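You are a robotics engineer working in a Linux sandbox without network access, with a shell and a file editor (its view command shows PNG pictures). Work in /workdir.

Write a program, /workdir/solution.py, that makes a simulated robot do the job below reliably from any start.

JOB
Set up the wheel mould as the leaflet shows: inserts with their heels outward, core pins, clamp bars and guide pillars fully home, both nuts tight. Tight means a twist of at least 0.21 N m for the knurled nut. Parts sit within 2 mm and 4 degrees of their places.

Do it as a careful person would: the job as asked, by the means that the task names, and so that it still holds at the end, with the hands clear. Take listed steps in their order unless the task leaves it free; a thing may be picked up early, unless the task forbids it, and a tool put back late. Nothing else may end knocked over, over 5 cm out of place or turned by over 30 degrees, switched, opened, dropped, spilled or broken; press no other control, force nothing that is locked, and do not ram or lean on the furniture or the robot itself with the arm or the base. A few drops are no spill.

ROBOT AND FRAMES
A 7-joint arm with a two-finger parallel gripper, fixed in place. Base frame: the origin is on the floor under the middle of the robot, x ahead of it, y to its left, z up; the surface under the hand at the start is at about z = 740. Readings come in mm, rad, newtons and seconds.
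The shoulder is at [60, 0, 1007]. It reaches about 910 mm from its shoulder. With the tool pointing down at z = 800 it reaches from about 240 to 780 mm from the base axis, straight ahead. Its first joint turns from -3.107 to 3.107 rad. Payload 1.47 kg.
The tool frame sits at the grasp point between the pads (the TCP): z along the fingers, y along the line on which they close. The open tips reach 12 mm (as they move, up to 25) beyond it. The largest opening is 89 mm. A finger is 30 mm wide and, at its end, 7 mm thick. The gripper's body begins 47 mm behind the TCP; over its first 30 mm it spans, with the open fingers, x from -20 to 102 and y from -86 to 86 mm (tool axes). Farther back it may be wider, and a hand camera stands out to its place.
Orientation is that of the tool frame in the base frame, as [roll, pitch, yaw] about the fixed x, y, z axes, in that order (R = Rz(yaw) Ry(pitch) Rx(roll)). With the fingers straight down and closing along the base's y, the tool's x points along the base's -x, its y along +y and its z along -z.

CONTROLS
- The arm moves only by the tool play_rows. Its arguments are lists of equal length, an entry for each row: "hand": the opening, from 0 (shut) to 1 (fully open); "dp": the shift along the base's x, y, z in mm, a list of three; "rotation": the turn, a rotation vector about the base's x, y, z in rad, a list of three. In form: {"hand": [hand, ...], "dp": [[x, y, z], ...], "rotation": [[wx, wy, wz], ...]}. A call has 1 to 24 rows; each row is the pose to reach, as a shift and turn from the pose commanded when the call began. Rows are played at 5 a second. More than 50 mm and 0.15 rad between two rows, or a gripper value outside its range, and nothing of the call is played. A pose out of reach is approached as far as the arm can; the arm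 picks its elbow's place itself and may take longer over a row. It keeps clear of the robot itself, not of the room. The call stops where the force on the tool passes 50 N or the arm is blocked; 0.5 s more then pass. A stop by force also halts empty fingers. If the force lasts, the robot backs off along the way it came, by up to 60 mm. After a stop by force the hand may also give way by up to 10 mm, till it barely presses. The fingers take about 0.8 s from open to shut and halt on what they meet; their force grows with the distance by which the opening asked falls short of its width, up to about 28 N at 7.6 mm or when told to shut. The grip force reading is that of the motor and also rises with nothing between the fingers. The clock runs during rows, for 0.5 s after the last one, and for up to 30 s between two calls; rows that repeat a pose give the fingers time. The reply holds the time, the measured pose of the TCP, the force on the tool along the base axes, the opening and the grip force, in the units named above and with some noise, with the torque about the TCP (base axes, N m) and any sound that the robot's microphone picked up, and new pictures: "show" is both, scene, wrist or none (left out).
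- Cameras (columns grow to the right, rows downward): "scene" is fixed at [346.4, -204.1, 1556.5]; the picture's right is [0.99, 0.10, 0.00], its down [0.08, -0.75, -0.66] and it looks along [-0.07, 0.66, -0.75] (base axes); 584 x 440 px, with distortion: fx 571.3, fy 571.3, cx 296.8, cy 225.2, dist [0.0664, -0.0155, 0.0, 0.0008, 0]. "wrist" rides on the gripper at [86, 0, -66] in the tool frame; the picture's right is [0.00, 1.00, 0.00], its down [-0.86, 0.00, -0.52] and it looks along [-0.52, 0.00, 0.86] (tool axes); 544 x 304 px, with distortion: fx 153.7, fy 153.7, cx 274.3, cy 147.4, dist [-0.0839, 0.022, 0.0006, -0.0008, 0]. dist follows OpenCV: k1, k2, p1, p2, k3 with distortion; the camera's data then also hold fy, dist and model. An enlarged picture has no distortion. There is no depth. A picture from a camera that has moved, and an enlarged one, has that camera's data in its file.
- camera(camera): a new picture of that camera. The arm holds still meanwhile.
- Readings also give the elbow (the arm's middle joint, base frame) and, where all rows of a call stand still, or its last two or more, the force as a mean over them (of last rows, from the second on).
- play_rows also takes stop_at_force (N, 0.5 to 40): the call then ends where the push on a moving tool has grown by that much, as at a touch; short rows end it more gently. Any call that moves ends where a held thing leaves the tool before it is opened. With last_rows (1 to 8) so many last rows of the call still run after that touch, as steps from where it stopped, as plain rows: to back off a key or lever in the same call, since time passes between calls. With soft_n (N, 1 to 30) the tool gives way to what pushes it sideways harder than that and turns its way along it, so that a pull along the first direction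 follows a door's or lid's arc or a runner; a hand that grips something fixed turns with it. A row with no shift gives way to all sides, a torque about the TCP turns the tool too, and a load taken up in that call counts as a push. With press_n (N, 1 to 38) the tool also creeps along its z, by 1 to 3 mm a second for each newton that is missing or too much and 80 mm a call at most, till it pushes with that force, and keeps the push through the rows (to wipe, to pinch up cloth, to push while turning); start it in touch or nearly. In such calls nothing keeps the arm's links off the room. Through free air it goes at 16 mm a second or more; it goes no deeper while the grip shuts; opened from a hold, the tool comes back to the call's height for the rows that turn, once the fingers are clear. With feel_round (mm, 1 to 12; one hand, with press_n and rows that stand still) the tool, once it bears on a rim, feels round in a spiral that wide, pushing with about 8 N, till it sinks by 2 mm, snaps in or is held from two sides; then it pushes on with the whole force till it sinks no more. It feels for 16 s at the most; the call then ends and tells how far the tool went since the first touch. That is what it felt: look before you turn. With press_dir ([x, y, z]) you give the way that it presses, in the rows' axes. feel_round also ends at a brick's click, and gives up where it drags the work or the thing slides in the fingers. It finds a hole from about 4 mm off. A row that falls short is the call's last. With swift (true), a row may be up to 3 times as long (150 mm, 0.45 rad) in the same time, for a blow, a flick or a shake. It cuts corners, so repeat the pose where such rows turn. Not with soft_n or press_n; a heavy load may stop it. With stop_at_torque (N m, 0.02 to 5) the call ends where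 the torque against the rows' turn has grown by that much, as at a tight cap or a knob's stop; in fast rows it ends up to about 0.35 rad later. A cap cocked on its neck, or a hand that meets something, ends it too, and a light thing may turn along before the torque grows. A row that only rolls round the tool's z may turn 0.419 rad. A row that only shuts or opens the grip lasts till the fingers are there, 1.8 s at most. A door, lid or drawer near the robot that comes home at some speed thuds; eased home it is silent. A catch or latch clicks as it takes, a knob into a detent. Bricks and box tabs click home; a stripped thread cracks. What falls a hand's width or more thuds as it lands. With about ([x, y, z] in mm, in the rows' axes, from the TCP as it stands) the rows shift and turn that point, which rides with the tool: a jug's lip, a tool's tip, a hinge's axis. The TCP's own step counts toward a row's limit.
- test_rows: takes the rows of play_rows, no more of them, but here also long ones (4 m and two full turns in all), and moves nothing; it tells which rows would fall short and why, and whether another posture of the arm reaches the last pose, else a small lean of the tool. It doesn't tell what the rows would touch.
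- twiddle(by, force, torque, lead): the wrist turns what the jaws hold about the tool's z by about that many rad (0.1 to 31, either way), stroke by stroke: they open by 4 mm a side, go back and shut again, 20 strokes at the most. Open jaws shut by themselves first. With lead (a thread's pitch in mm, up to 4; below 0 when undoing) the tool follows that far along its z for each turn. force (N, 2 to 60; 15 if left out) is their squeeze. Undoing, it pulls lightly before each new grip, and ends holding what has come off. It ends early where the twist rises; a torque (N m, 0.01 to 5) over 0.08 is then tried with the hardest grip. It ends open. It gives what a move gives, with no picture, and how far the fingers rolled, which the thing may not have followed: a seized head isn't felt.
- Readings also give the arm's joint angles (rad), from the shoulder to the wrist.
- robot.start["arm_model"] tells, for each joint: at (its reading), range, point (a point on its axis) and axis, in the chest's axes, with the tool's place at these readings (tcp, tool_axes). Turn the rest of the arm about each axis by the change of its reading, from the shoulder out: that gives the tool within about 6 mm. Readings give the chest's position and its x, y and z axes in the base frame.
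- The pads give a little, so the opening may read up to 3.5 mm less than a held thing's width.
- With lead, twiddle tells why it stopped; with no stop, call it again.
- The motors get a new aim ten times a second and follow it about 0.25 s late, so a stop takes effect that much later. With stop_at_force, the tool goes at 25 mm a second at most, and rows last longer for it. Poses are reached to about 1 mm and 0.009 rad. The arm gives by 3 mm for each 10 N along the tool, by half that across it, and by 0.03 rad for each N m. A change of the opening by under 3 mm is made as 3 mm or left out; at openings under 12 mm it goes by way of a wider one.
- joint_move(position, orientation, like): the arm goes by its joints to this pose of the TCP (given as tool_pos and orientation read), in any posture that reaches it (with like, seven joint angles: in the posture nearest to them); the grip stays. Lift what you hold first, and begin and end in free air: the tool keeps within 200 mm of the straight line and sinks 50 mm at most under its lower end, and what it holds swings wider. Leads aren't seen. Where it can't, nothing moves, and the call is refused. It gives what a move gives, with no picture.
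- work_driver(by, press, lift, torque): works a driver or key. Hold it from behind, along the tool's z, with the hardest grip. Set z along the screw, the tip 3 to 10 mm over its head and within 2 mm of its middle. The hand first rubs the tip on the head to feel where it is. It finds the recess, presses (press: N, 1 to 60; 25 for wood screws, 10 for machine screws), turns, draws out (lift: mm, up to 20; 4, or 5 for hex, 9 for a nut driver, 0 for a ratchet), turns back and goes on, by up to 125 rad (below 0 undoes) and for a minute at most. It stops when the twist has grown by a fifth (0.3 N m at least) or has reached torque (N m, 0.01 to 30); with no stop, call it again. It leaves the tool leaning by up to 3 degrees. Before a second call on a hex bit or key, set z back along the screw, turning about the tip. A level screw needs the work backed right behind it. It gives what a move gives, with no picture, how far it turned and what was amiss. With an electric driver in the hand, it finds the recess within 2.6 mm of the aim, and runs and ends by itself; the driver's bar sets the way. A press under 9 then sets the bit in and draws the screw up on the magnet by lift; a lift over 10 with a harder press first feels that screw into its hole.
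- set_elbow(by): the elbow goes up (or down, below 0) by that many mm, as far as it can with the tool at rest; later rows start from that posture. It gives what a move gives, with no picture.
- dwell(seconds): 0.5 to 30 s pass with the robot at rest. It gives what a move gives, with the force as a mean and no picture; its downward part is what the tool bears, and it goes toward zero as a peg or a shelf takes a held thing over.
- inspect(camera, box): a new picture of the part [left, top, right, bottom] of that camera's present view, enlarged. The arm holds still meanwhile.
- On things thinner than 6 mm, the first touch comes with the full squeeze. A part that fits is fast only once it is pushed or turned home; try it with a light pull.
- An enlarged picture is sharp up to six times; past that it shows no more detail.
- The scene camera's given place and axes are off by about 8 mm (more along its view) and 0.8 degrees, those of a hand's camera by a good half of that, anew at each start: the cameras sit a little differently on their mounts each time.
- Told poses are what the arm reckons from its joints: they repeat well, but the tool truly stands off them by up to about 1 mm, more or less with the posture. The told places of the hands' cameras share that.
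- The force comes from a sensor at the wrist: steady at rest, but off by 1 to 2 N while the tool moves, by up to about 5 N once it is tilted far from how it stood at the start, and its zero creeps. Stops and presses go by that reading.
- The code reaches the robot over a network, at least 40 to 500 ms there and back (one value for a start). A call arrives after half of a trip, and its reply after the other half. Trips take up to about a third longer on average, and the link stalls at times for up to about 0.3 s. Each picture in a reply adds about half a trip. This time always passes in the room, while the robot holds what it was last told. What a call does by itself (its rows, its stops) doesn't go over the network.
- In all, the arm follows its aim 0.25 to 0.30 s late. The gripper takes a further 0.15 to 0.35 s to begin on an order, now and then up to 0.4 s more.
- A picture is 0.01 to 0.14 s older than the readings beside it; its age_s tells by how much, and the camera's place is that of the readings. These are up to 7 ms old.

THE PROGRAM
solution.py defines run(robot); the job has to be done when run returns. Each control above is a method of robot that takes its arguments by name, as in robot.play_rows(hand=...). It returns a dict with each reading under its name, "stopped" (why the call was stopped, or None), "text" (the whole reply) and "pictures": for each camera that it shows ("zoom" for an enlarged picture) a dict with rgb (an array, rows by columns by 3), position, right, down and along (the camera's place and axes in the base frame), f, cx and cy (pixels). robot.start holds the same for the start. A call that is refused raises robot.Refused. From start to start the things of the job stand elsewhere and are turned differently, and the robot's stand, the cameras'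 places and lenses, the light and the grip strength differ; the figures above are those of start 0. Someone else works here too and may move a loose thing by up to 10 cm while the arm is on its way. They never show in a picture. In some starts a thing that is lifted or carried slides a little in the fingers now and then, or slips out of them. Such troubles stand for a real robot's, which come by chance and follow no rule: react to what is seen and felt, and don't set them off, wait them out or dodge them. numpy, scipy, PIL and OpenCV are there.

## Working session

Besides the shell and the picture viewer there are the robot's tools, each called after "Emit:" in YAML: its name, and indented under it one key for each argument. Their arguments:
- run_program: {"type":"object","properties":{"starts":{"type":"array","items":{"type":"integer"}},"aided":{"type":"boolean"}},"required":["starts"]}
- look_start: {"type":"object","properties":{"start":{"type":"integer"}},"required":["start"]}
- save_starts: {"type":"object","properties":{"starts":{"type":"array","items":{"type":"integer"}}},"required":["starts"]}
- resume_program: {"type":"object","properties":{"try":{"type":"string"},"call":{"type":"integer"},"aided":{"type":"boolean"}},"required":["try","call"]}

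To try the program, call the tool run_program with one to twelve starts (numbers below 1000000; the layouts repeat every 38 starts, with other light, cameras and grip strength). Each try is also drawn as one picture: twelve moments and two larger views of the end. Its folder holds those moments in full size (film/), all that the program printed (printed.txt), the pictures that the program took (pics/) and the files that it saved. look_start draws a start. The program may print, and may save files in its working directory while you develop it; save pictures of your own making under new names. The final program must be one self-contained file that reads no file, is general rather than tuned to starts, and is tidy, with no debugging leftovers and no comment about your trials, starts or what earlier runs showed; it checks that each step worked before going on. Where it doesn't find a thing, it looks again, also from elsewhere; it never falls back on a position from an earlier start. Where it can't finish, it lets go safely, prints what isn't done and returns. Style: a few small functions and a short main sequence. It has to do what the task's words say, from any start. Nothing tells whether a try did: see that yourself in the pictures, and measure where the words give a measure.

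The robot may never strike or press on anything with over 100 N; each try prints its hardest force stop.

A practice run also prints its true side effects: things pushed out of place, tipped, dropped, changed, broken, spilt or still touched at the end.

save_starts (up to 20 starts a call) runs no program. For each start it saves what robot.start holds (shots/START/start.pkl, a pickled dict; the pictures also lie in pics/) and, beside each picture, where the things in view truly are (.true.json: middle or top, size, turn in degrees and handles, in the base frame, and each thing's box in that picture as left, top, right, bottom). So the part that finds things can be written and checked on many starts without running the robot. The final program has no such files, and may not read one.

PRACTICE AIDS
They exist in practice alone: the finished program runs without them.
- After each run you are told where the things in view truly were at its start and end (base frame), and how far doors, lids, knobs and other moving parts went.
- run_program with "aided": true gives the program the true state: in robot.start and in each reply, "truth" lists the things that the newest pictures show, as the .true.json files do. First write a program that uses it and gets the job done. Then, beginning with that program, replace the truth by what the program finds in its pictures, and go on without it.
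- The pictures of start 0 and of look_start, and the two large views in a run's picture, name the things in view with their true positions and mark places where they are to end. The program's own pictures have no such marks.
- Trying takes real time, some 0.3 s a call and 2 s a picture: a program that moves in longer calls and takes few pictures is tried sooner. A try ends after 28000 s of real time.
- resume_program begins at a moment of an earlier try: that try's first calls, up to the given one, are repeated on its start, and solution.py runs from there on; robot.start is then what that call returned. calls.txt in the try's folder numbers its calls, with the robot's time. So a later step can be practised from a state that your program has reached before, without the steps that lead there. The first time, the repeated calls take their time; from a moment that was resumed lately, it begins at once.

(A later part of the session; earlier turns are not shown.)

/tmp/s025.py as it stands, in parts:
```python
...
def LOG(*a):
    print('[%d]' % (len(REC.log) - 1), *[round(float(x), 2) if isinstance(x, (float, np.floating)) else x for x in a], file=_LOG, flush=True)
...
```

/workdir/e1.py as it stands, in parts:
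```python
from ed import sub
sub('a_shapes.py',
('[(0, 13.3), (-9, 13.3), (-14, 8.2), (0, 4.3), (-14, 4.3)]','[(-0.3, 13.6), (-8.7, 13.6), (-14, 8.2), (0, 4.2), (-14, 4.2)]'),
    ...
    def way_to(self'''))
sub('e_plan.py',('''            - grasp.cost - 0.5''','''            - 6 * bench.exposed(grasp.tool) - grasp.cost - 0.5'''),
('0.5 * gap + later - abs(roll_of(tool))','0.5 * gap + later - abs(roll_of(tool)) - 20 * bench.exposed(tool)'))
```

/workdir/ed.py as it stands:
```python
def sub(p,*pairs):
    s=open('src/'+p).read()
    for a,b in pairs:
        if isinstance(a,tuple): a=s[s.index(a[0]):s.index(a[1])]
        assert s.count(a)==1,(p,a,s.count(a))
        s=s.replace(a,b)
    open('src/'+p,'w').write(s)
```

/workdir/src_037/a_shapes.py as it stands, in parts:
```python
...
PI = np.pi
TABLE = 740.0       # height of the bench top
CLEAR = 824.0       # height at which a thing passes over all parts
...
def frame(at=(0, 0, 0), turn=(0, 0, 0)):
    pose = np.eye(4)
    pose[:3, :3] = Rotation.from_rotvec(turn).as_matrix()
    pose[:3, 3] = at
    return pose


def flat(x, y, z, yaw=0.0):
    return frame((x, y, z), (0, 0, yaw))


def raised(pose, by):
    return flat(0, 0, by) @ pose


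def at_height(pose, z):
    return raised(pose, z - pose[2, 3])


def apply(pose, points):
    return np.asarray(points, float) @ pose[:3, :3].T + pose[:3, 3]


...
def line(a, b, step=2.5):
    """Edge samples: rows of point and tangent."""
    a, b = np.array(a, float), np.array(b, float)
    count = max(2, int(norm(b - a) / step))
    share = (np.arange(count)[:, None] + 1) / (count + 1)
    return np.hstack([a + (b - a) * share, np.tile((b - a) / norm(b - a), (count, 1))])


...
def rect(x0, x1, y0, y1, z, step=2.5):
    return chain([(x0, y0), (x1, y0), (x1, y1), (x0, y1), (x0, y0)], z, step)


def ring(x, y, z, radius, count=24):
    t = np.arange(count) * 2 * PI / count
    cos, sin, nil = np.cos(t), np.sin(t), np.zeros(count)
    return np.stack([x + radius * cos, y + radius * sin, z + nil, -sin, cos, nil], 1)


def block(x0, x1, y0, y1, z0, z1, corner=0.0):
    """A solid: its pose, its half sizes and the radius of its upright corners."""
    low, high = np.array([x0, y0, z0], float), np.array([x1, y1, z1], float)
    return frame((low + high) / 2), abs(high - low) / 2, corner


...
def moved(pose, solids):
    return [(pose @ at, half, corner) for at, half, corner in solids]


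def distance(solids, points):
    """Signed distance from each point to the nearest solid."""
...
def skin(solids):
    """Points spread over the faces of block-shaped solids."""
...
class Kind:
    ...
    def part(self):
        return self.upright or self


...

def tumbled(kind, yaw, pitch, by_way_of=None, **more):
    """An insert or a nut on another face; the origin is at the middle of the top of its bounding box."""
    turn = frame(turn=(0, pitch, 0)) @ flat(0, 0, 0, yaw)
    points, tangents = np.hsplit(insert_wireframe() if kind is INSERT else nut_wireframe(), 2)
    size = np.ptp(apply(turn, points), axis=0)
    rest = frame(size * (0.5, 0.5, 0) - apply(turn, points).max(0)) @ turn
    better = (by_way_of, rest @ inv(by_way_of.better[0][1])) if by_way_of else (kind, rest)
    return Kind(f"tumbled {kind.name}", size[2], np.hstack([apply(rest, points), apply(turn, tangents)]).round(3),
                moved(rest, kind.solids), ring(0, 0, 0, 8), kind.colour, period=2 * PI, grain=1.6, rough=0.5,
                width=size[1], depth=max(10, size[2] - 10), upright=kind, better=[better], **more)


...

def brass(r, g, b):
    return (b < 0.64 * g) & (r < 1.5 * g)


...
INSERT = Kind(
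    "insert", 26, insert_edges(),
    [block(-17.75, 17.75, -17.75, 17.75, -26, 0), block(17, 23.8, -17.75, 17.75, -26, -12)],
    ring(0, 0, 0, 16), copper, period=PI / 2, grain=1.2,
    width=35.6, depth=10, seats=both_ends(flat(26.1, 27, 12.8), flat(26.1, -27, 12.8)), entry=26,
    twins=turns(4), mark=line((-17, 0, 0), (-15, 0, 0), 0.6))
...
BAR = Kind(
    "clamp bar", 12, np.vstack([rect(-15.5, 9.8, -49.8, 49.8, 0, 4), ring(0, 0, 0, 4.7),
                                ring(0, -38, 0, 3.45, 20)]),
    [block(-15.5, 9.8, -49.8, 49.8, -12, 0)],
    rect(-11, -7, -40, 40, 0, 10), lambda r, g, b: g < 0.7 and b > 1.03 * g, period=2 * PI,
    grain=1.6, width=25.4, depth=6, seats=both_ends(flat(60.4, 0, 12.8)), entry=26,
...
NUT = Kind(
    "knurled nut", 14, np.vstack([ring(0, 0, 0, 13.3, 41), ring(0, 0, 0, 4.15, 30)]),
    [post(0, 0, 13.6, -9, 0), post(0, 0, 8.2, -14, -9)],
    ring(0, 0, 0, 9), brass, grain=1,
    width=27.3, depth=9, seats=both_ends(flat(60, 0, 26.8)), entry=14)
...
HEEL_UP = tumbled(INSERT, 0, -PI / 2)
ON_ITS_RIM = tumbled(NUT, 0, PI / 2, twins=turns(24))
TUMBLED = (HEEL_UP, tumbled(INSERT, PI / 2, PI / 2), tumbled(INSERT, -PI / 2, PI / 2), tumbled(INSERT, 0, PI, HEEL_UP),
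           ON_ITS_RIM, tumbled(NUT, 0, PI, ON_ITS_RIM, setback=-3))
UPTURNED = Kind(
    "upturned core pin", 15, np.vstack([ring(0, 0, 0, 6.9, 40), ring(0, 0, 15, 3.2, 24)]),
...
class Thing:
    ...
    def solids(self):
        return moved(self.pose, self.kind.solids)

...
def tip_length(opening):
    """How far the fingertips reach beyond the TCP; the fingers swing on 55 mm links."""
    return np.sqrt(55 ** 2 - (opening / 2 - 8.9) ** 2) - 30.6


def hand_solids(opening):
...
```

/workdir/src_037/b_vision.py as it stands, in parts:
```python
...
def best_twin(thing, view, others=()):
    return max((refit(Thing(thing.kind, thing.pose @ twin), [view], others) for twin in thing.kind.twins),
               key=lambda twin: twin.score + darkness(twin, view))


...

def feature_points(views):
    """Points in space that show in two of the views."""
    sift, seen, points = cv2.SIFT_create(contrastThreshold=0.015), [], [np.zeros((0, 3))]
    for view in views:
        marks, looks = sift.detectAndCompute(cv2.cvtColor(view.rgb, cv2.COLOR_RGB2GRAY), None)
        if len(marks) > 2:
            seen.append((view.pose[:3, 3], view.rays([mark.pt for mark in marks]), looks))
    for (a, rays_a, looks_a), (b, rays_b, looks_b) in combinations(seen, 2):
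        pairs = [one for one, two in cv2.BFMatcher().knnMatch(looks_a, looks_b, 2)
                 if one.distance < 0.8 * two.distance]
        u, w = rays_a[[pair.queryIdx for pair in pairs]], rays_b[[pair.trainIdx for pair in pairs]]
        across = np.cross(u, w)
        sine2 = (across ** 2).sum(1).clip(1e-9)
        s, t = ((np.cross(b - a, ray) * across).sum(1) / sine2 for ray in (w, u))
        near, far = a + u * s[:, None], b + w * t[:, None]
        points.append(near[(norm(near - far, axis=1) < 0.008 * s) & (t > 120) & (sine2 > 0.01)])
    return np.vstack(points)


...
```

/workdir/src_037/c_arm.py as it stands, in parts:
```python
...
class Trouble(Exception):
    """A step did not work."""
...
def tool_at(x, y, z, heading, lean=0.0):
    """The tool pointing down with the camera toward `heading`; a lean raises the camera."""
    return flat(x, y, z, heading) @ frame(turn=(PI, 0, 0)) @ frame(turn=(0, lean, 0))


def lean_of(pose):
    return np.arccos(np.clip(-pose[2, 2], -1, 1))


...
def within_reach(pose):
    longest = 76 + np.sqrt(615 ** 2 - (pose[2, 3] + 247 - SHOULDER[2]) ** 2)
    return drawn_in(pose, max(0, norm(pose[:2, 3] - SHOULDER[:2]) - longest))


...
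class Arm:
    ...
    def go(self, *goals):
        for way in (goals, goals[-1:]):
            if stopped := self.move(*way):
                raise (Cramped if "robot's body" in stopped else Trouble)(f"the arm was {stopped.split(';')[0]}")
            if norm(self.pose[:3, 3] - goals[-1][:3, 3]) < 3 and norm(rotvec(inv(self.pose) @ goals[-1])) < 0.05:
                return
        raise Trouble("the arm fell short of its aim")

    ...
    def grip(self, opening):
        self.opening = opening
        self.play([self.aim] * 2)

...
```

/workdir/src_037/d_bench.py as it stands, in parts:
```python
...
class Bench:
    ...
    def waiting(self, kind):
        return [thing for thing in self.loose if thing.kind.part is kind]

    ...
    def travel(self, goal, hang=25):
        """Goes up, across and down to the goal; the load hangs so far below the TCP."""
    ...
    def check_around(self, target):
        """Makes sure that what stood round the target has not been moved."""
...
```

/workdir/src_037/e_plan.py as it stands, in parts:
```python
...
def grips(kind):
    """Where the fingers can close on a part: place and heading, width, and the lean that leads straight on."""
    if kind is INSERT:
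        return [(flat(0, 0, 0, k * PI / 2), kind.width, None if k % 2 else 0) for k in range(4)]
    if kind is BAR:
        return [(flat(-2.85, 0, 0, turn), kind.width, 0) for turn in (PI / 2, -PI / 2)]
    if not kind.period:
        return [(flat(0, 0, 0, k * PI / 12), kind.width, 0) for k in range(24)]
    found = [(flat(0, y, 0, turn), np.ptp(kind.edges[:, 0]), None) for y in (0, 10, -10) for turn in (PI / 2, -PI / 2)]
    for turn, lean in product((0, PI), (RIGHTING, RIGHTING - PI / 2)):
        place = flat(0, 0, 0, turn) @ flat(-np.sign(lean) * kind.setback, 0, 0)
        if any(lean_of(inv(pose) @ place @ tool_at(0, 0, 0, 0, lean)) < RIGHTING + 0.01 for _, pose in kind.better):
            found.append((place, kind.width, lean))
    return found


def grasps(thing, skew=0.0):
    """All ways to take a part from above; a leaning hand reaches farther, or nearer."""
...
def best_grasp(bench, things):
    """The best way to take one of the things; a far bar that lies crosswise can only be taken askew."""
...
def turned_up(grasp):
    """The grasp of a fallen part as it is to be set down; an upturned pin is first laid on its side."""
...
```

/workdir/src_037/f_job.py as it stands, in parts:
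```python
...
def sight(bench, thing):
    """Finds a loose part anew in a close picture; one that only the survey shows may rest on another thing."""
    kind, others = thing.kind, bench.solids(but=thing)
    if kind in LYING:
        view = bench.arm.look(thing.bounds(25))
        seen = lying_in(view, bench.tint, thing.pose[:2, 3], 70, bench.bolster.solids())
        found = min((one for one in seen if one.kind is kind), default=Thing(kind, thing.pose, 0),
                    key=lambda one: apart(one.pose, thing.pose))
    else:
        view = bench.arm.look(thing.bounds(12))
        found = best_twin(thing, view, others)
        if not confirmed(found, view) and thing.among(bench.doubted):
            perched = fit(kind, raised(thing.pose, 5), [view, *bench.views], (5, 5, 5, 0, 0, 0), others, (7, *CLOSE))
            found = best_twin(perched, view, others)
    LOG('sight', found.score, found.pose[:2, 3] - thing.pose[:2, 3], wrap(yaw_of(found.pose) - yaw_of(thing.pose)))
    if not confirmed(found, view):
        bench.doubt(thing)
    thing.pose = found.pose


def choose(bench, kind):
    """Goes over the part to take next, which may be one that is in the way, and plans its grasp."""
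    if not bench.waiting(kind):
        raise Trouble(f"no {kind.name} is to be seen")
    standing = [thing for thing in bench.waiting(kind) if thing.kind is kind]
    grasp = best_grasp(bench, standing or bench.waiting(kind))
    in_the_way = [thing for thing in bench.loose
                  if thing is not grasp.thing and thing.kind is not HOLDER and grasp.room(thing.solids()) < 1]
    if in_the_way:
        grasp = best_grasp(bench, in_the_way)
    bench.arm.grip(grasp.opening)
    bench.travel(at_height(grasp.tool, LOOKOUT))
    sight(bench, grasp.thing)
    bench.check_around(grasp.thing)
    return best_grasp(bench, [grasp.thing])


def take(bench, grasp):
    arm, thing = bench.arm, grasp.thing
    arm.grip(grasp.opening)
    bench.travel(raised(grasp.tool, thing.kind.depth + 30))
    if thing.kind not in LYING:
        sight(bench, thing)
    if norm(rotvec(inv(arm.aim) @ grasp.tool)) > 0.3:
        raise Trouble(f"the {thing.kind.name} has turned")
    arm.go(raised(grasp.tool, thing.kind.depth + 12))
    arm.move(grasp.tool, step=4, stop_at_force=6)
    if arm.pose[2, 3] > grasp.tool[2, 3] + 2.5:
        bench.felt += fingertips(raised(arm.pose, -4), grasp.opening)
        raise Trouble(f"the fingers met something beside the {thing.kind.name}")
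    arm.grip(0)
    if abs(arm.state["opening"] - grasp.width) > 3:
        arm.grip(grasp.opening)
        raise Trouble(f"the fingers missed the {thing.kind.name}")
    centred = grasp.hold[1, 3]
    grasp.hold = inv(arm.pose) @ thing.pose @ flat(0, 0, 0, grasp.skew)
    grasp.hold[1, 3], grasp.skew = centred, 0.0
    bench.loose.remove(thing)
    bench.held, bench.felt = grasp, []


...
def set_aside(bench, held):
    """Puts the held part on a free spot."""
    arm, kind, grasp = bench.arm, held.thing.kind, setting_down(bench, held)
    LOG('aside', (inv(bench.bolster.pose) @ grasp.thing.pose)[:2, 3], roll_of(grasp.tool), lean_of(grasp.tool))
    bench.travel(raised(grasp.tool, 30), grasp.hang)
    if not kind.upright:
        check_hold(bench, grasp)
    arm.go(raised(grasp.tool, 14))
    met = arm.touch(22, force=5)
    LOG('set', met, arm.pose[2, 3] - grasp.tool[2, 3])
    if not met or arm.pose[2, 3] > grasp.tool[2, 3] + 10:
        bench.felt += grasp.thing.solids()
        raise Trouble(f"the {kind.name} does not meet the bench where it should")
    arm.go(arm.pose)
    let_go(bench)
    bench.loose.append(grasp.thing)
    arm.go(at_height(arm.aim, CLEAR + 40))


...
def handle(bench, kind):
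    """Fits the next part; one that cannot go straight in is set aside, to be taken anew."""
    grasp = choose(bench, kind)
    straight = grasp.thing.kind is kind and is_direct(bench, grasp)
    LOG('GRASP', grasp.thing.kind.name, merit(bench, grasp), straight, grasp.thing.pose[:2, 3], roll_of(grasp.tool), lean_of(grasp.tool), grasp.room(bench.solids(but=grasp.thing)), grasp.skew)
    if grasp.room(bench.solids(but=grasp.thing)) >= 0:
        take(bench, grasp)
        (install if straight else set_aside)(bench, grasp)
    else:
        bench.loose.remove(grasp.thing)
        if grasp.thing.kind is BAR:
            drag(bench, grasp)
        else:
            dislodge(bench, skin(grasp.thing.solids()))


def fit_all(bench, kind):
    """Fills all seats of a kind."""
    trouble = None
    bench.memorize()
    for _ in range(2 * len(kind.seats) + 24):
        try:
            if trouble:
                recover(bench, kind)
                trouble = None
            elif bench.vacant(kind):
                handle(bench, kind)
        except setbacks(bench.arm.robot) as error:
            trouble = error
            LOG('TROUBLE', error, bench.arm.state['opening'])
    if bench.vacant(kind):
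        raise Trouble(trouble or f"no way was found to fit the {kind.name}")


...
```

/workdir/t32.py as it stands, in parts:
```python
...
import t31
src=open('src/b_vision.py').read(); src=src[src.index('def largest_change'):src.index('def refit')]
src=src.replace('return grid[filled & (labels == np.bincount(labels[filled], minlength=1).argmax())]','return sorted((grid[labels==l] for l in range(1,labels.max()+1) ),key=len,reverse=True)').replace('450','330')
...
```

View /workdir/v/a.png

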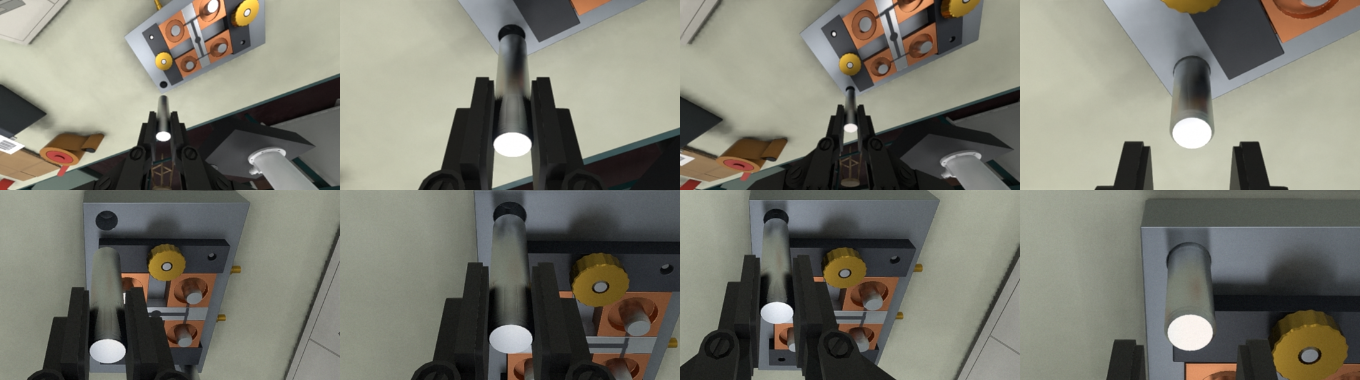

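```bash
cd /workdir; cat > e37.py <<'E'
from ed import sub
sub('a_shapes.py',
(('def tumbled(','def brass('),'''def bar_wireframe():
    uprights = [line((x, y, -12), (x, y, 0), 4) for x in (-15.5, 9.8) for y in (-49.8, 49.8)]
    return np.vstack([rect(-15.5, 9.8, -49.8, 49.8, z, 4) for z in (0, -12)] + uprights)


def turns(count):
    return tuple(flat(0, 0, 0, 2 * PI * k / count) for k in range(count))


def tumbled(kind, yaw, pitch, by_way_of=None, roll=0, period=2 * PI, **more):
    """A part on another face; the origin is at the middle of the top of its bounding box."""
    turn = frame(turn=(roll, pitch, 0)) @ flat(0, 0, 0, yaw)
    points, tangents = np.hsplit({INSERT: insert_wireframe, NUT: nut_wireframe, BAR: bar_wireframe}[kind](), 2)
    size = np.ptp(apply(turn, points), axis=0)
    rest = frame(size * (0.5, 0.5, 0) - apply(turn, points).max(0)) @ turn
    then, pose = (by_way_of, rest @ inv(by_way_of.better[0][1])) if by_way_of else (kind, rest)
    return Kind(f"tumbled {kind.name}", size[2], np.hstack([apply(rest, points), apply(turn, tangents)]).round(3),
                moved(rest, kind.solids), ring(0, 0, 0, min(8, size[1] / 3)), kind.colour, period, grain=1.6,
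                rough=0.5, width=size[1], depth=np.clip(size[2] - 10, 10, 61), upright=kind,
                better=[(then, alike @ pose) for alike in turns(round(2 * PI / period))], **more)


'''),
('''TUMBLED = (HEEL_UP, tumbled(INSERT, PI / 2, PI / 2), tumbled(INSERT, -PI / 2, PI / 2), tumbled(INSERT, 0, PI, HEEL_UP),
           ON_ITS_RIM, tumbled(NUT, 0, PI, ON_ITS_RIM, setback=-3))
''','''ON_ITS_END = tumbled(BAR, PI / 2, PI / 2, setback=14)
FACE_DOWN = tumbled(BAR, PI / 2, PI, ON_ITS_END, period=PI, setback=0)
TUMBLED = (HEEL_UP, tumbled(INSERT, PI / 2, PI / 2), tumbled(INSERT, -PI / 2, PI / 2), tumbled(INSERT, 0, PI, HEEL_UP),
           ON_ITS_RIM, tumbled(NUT, 0, PI, ON_ITS_RIM, setback=-3),
           tumbled(BAR, PI / 2, 0, ON_ITS_END, roll=PI / 2, period=PI, setback=0))
'''))
sub('b_vision.py',
('def feature_points(','''def face_down(bar, view):
    """Whether a bar shows its holes in mirror image."""
    mirrored = Thing(replace(BAR, edges=BAR.edges * (1, -1, 1, 1, -1, 1)), bar.pose)
    return best_twin(mirrored, view).score > best_twin(bar, view).score + 0.04


def feature_points('''))
sub('e_plan.py',
('''    found = [(flat(0, y, 0, turn), np.ptp(kind.edges[:, 0]), None) for y in (0, 10, -10) for turn in (PI / 2, -PI / 2)]
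''','''    found = [(flat(0, y, 0, turn), np.ptp(kind.edges[:, 0]), None)
             for y in (0, 10, -10) for turn in (PI / 2, -PI / 2) if kind.upright is not BAR]
'''))
sub('f_job.py',
('''    thing.pose = found.pose


def choose''','''    thing.pose = found.pose
    return view


def choose'''),
(('''    if not bench.waiting(kind):
        raise''','''    in_the_way = '''),'''    waiting = bench.waiting(kind)
    if not waiting:
        raise Trouble(f"no {kind.name} is to be seen")
    grasp = best_grasp(bench, [thing for thing in waiting if thing.kind is ON_ITS_END]
                       or [thing for thing in waiting if thing.kind is kind] or waiting)
'''),
('''    sight(bench, grasp.thing)
    bench.check_around(grasp.thing)
    return best_grasp(bench, [grasp.thing])
''','''    part = grasp.thing
    view = sight(bench, part)
    if part.kind is BAR and face_down(part, view):
        LOG('TROUBLE face down')
        part.kind, part.pose = FACE_DOWN, part.pose @ flat(-2.85, 0, 0, PI / 2)
    bench.check_around(part)
    return best_grasp(bench, [part])
'''),
('bench.travel(raised(grasp.tool, 30), grasp.hang)','bench.travel(raised(grasp.tool, 30), max(grasp.hang, held.hang))'),
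('arm.go(at_height(arm.aim, CLEAR + 40))','arm.go(at_height(arm.aim, max(CLEAR, grasp.thing.pose[2, 3]) + 40))'),
('''    arm.grip(0)
    bench.travel(frame(0.5 * way) @ raised(grasp.tool, 40))
''','''    tool = min((other.tool for other in grasps(grasp.thing)), key=lean_of, default=grasp.tool)
    arm.grip(0)
    bench.travel(frame(0.5 * way) @ raised(tool, grasp.thing.kind.depth + 34))
'''),
('if grasp.thing.kind is BAR:\n            drag','if grasp.thing.kind.part is BAR:\n            drag'),
('''            fit_all(bench, kind)
        print''','''            fit_all(bench, kind)
        with suppress(Trouble):
            bench.travel(within_reach(bench.bolster.pose @ tool_at(30, -40, 220, PI)))
        print'''))
E
python3 e37.py; cat > t38.py <<'E'
from util import *
for k in (ON_ITS_END,FACE_DOWN,TUMBLED[-1]):
    print(k.name,k.height,k.width,k.depth,len(k.better),len(k.edges),(k.edges[:,2]==0).sum())
    t=Thing(k,flat(200,450,TABLE+k.height,1.2))
    for g in grasps(t):
        if g.direct:
            u=turned_up(g); K=u.thing.kind
            there=flat(0,0,TABLE+K.height)@inv(u.hold)
            low=apply(there,skin(hand_solids(g.width)))[:,2].min()-TABLE
            low0=apply(g.tool,skin(hand_solids(g.width)))[:,2].min()-TABLE
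            body=distance(t.solids(),apply(g.tool,skin(hand_solids(g.opening)))).min()
            pad=apply(g.tool,skin([block(-15,15,-.1,.1,-10,tip_length(g.width))]+[block(x,x+1,-.1,.1,z,z+1) for x in range(-15,15) for z in range(-10,int(tip_length(g.width)))]))
            ins=pad[distance(t.solids(),pad)<0]
            print('  lean',round(lean_of(g.tool),2),'->',round(lean_of(there),2),K.height,'low',round(low0,1),round(low,1),'body',round(body,1),'contact',len(ins)//8,apply(inv(t.pose),ins).mean(0)+(0,0,k.height/2),'hang',g.hang,u.hang)
E
python3 t38.py
```

```text
tumbled clamp bar 99.6 25.300000000000022 61.0 1 132 18
  lean 0.61 -> 0.96 12 low 29.7 1.2 body 3.5 contact 122 [ 2.42  0.   -0.08] hang 58.151006172774714 58.1510061727746
tumbled clamp bar 12.00000000000001 25.300000000000022 10.0 2 132 60
  lean 0.61 -> 0.96 99.6 low 2.0 31.0 body 3.5 contact 104 [3.54 0.   2.72] hang 30.48622586734598 30.48622586734598
tumbled clamp bar 25.300000000000026 12.000000000000005 15.300000000000026 2 132 54
  lean 0.61 -> 0.96 99.6 low 2.0 31.0 body 3.5 contact 535 [1.78 0.   4.57] hang 30.52839954694275 30.528399546942637
```

```bash
cd /workdir; sed -i 's/flat(200,450,TABLE+k.height,1.2)/flat(250,500,TABLE+k.height,2.3)/' t38.py; python3 t38.py; for d in runs/036_start*; do echo $d $(grep -c survey $d/log.txt); done; grep -l "pick_out" t*.py | tail -3; cat t35.py t36.py | head -70
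```

```text
tumbled clamp bar 99.6 25.300000000000022 61.0 1 132 18
  lean 0.61 -> 0.96 12 low 29.7 1.2 body 3.5 contact 122 [ 2.42  0.   -0.08] hang 58.151006172774714 58.1510061727746
  lean 0.96 -> 0.61 12 low 28.9 4.2 body 3.5 contact 62 [3.48 0.   1.96] hang 55.063993706540714 55.0639937065406
tumbled clamp bar 12.00000000000001 25.300000000000022 10.0 2 132 60
  lean 0.96 -> 0.61 99.6 low 2.0 34.0 body 3.5 contact 105 [-4.06  0.    2.7 ] hang 30 30
  lean 0.61 -> 0.96 99.6 low 2.0 31.0 body 3.5 contact 104 [3.54 0.   2.72] hang 30.48622586734598 30.48622586734598
  lean 0.96 -> 0.61 99.6 low 2.0 34.0 body 3.5 contact 105 [4.06 0.   2.7 ] hang 30 30
  lean 0.61 -> 0.96 99.6 low 2.0 31.0 body 3.5 contact 104 [-3.54  0.    2.72] hang 30.48622586734598 30.48622586734598
tumbled clamp bar 25.300000000000026 12.000000000000005 15.300000000000026 2 132 54
  lean 0.96 -> 0.61 99.6 low 2.0 34.0 body 3.5 contact 562 [-6.73  0.    4.78] hang 30 30
  lean 0.61 -> 0.96 99.6 low 2.0 31.0 body 3.5 contact 535 [1.78 0.   4.57] hang 30.52839954694275 30.528399546942637
  lean 0.96 -> 0.61 99.6 low 2.0 34.0 body 3.5 contact 562 [6.73 0.   4.78] hang 30 30
  lean 0.61 -> 0.96 99.6 low 2.0 31.0 body 3.5 contact 535 [-1.78  0.    4.57] hang 30.52839954694275 30.528399546942637
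runs/036_start191 20
runs/036_start212 22
runs/036_start214 21
runs/036_start219 24
t5.py
from util import *
L=load('031_start30')
for i in range(165,171):
    n,k,o=L[i]
    if 'tool_pos' in o: print(i,n,np.array(o['tool_pos']),o['opening'],o['contact_force'],o['stopped'])
a=list(L[165][2]['pictures'].values())[0]['rgb']
L=load('031_start33'); b=list(L[289][2]['pictures'].values())[0]['rgb']
cv2.imwrite('v/a.png',np.hstack([a,b])[...,::-1])
import importlib.util,sys
spec=importlib.util.spec_from_file_location('S','sol_033_clean.py');S=importlib.util.module_from_spec(spec);sys.modules['S']=S;spec.loader.exec_module(S)
from S import *
np.set_printoptions(precision=2,suppress=True)
for r in (720,740,772,800,830):
  b=np.radians(82)
  print('r',r)
  for yaw in (82,78,62,52,42):
    out=[]
    for skew in (0,.35,-.35,.7,-.7):
        t=Thing(BAR,flat(60+r*np.cos(b),r*np.sin(b),752,np.radians(yaw)+skew))
        g=list(grasps(t))
        out.append((skew,sorted({(round(float(lean_of(x.tool)),2),round(float(roll_of(x.tool)),1)) for x in g})[:2]))
    print('  yaw',yaw,[o for o in out if o[1]])
```

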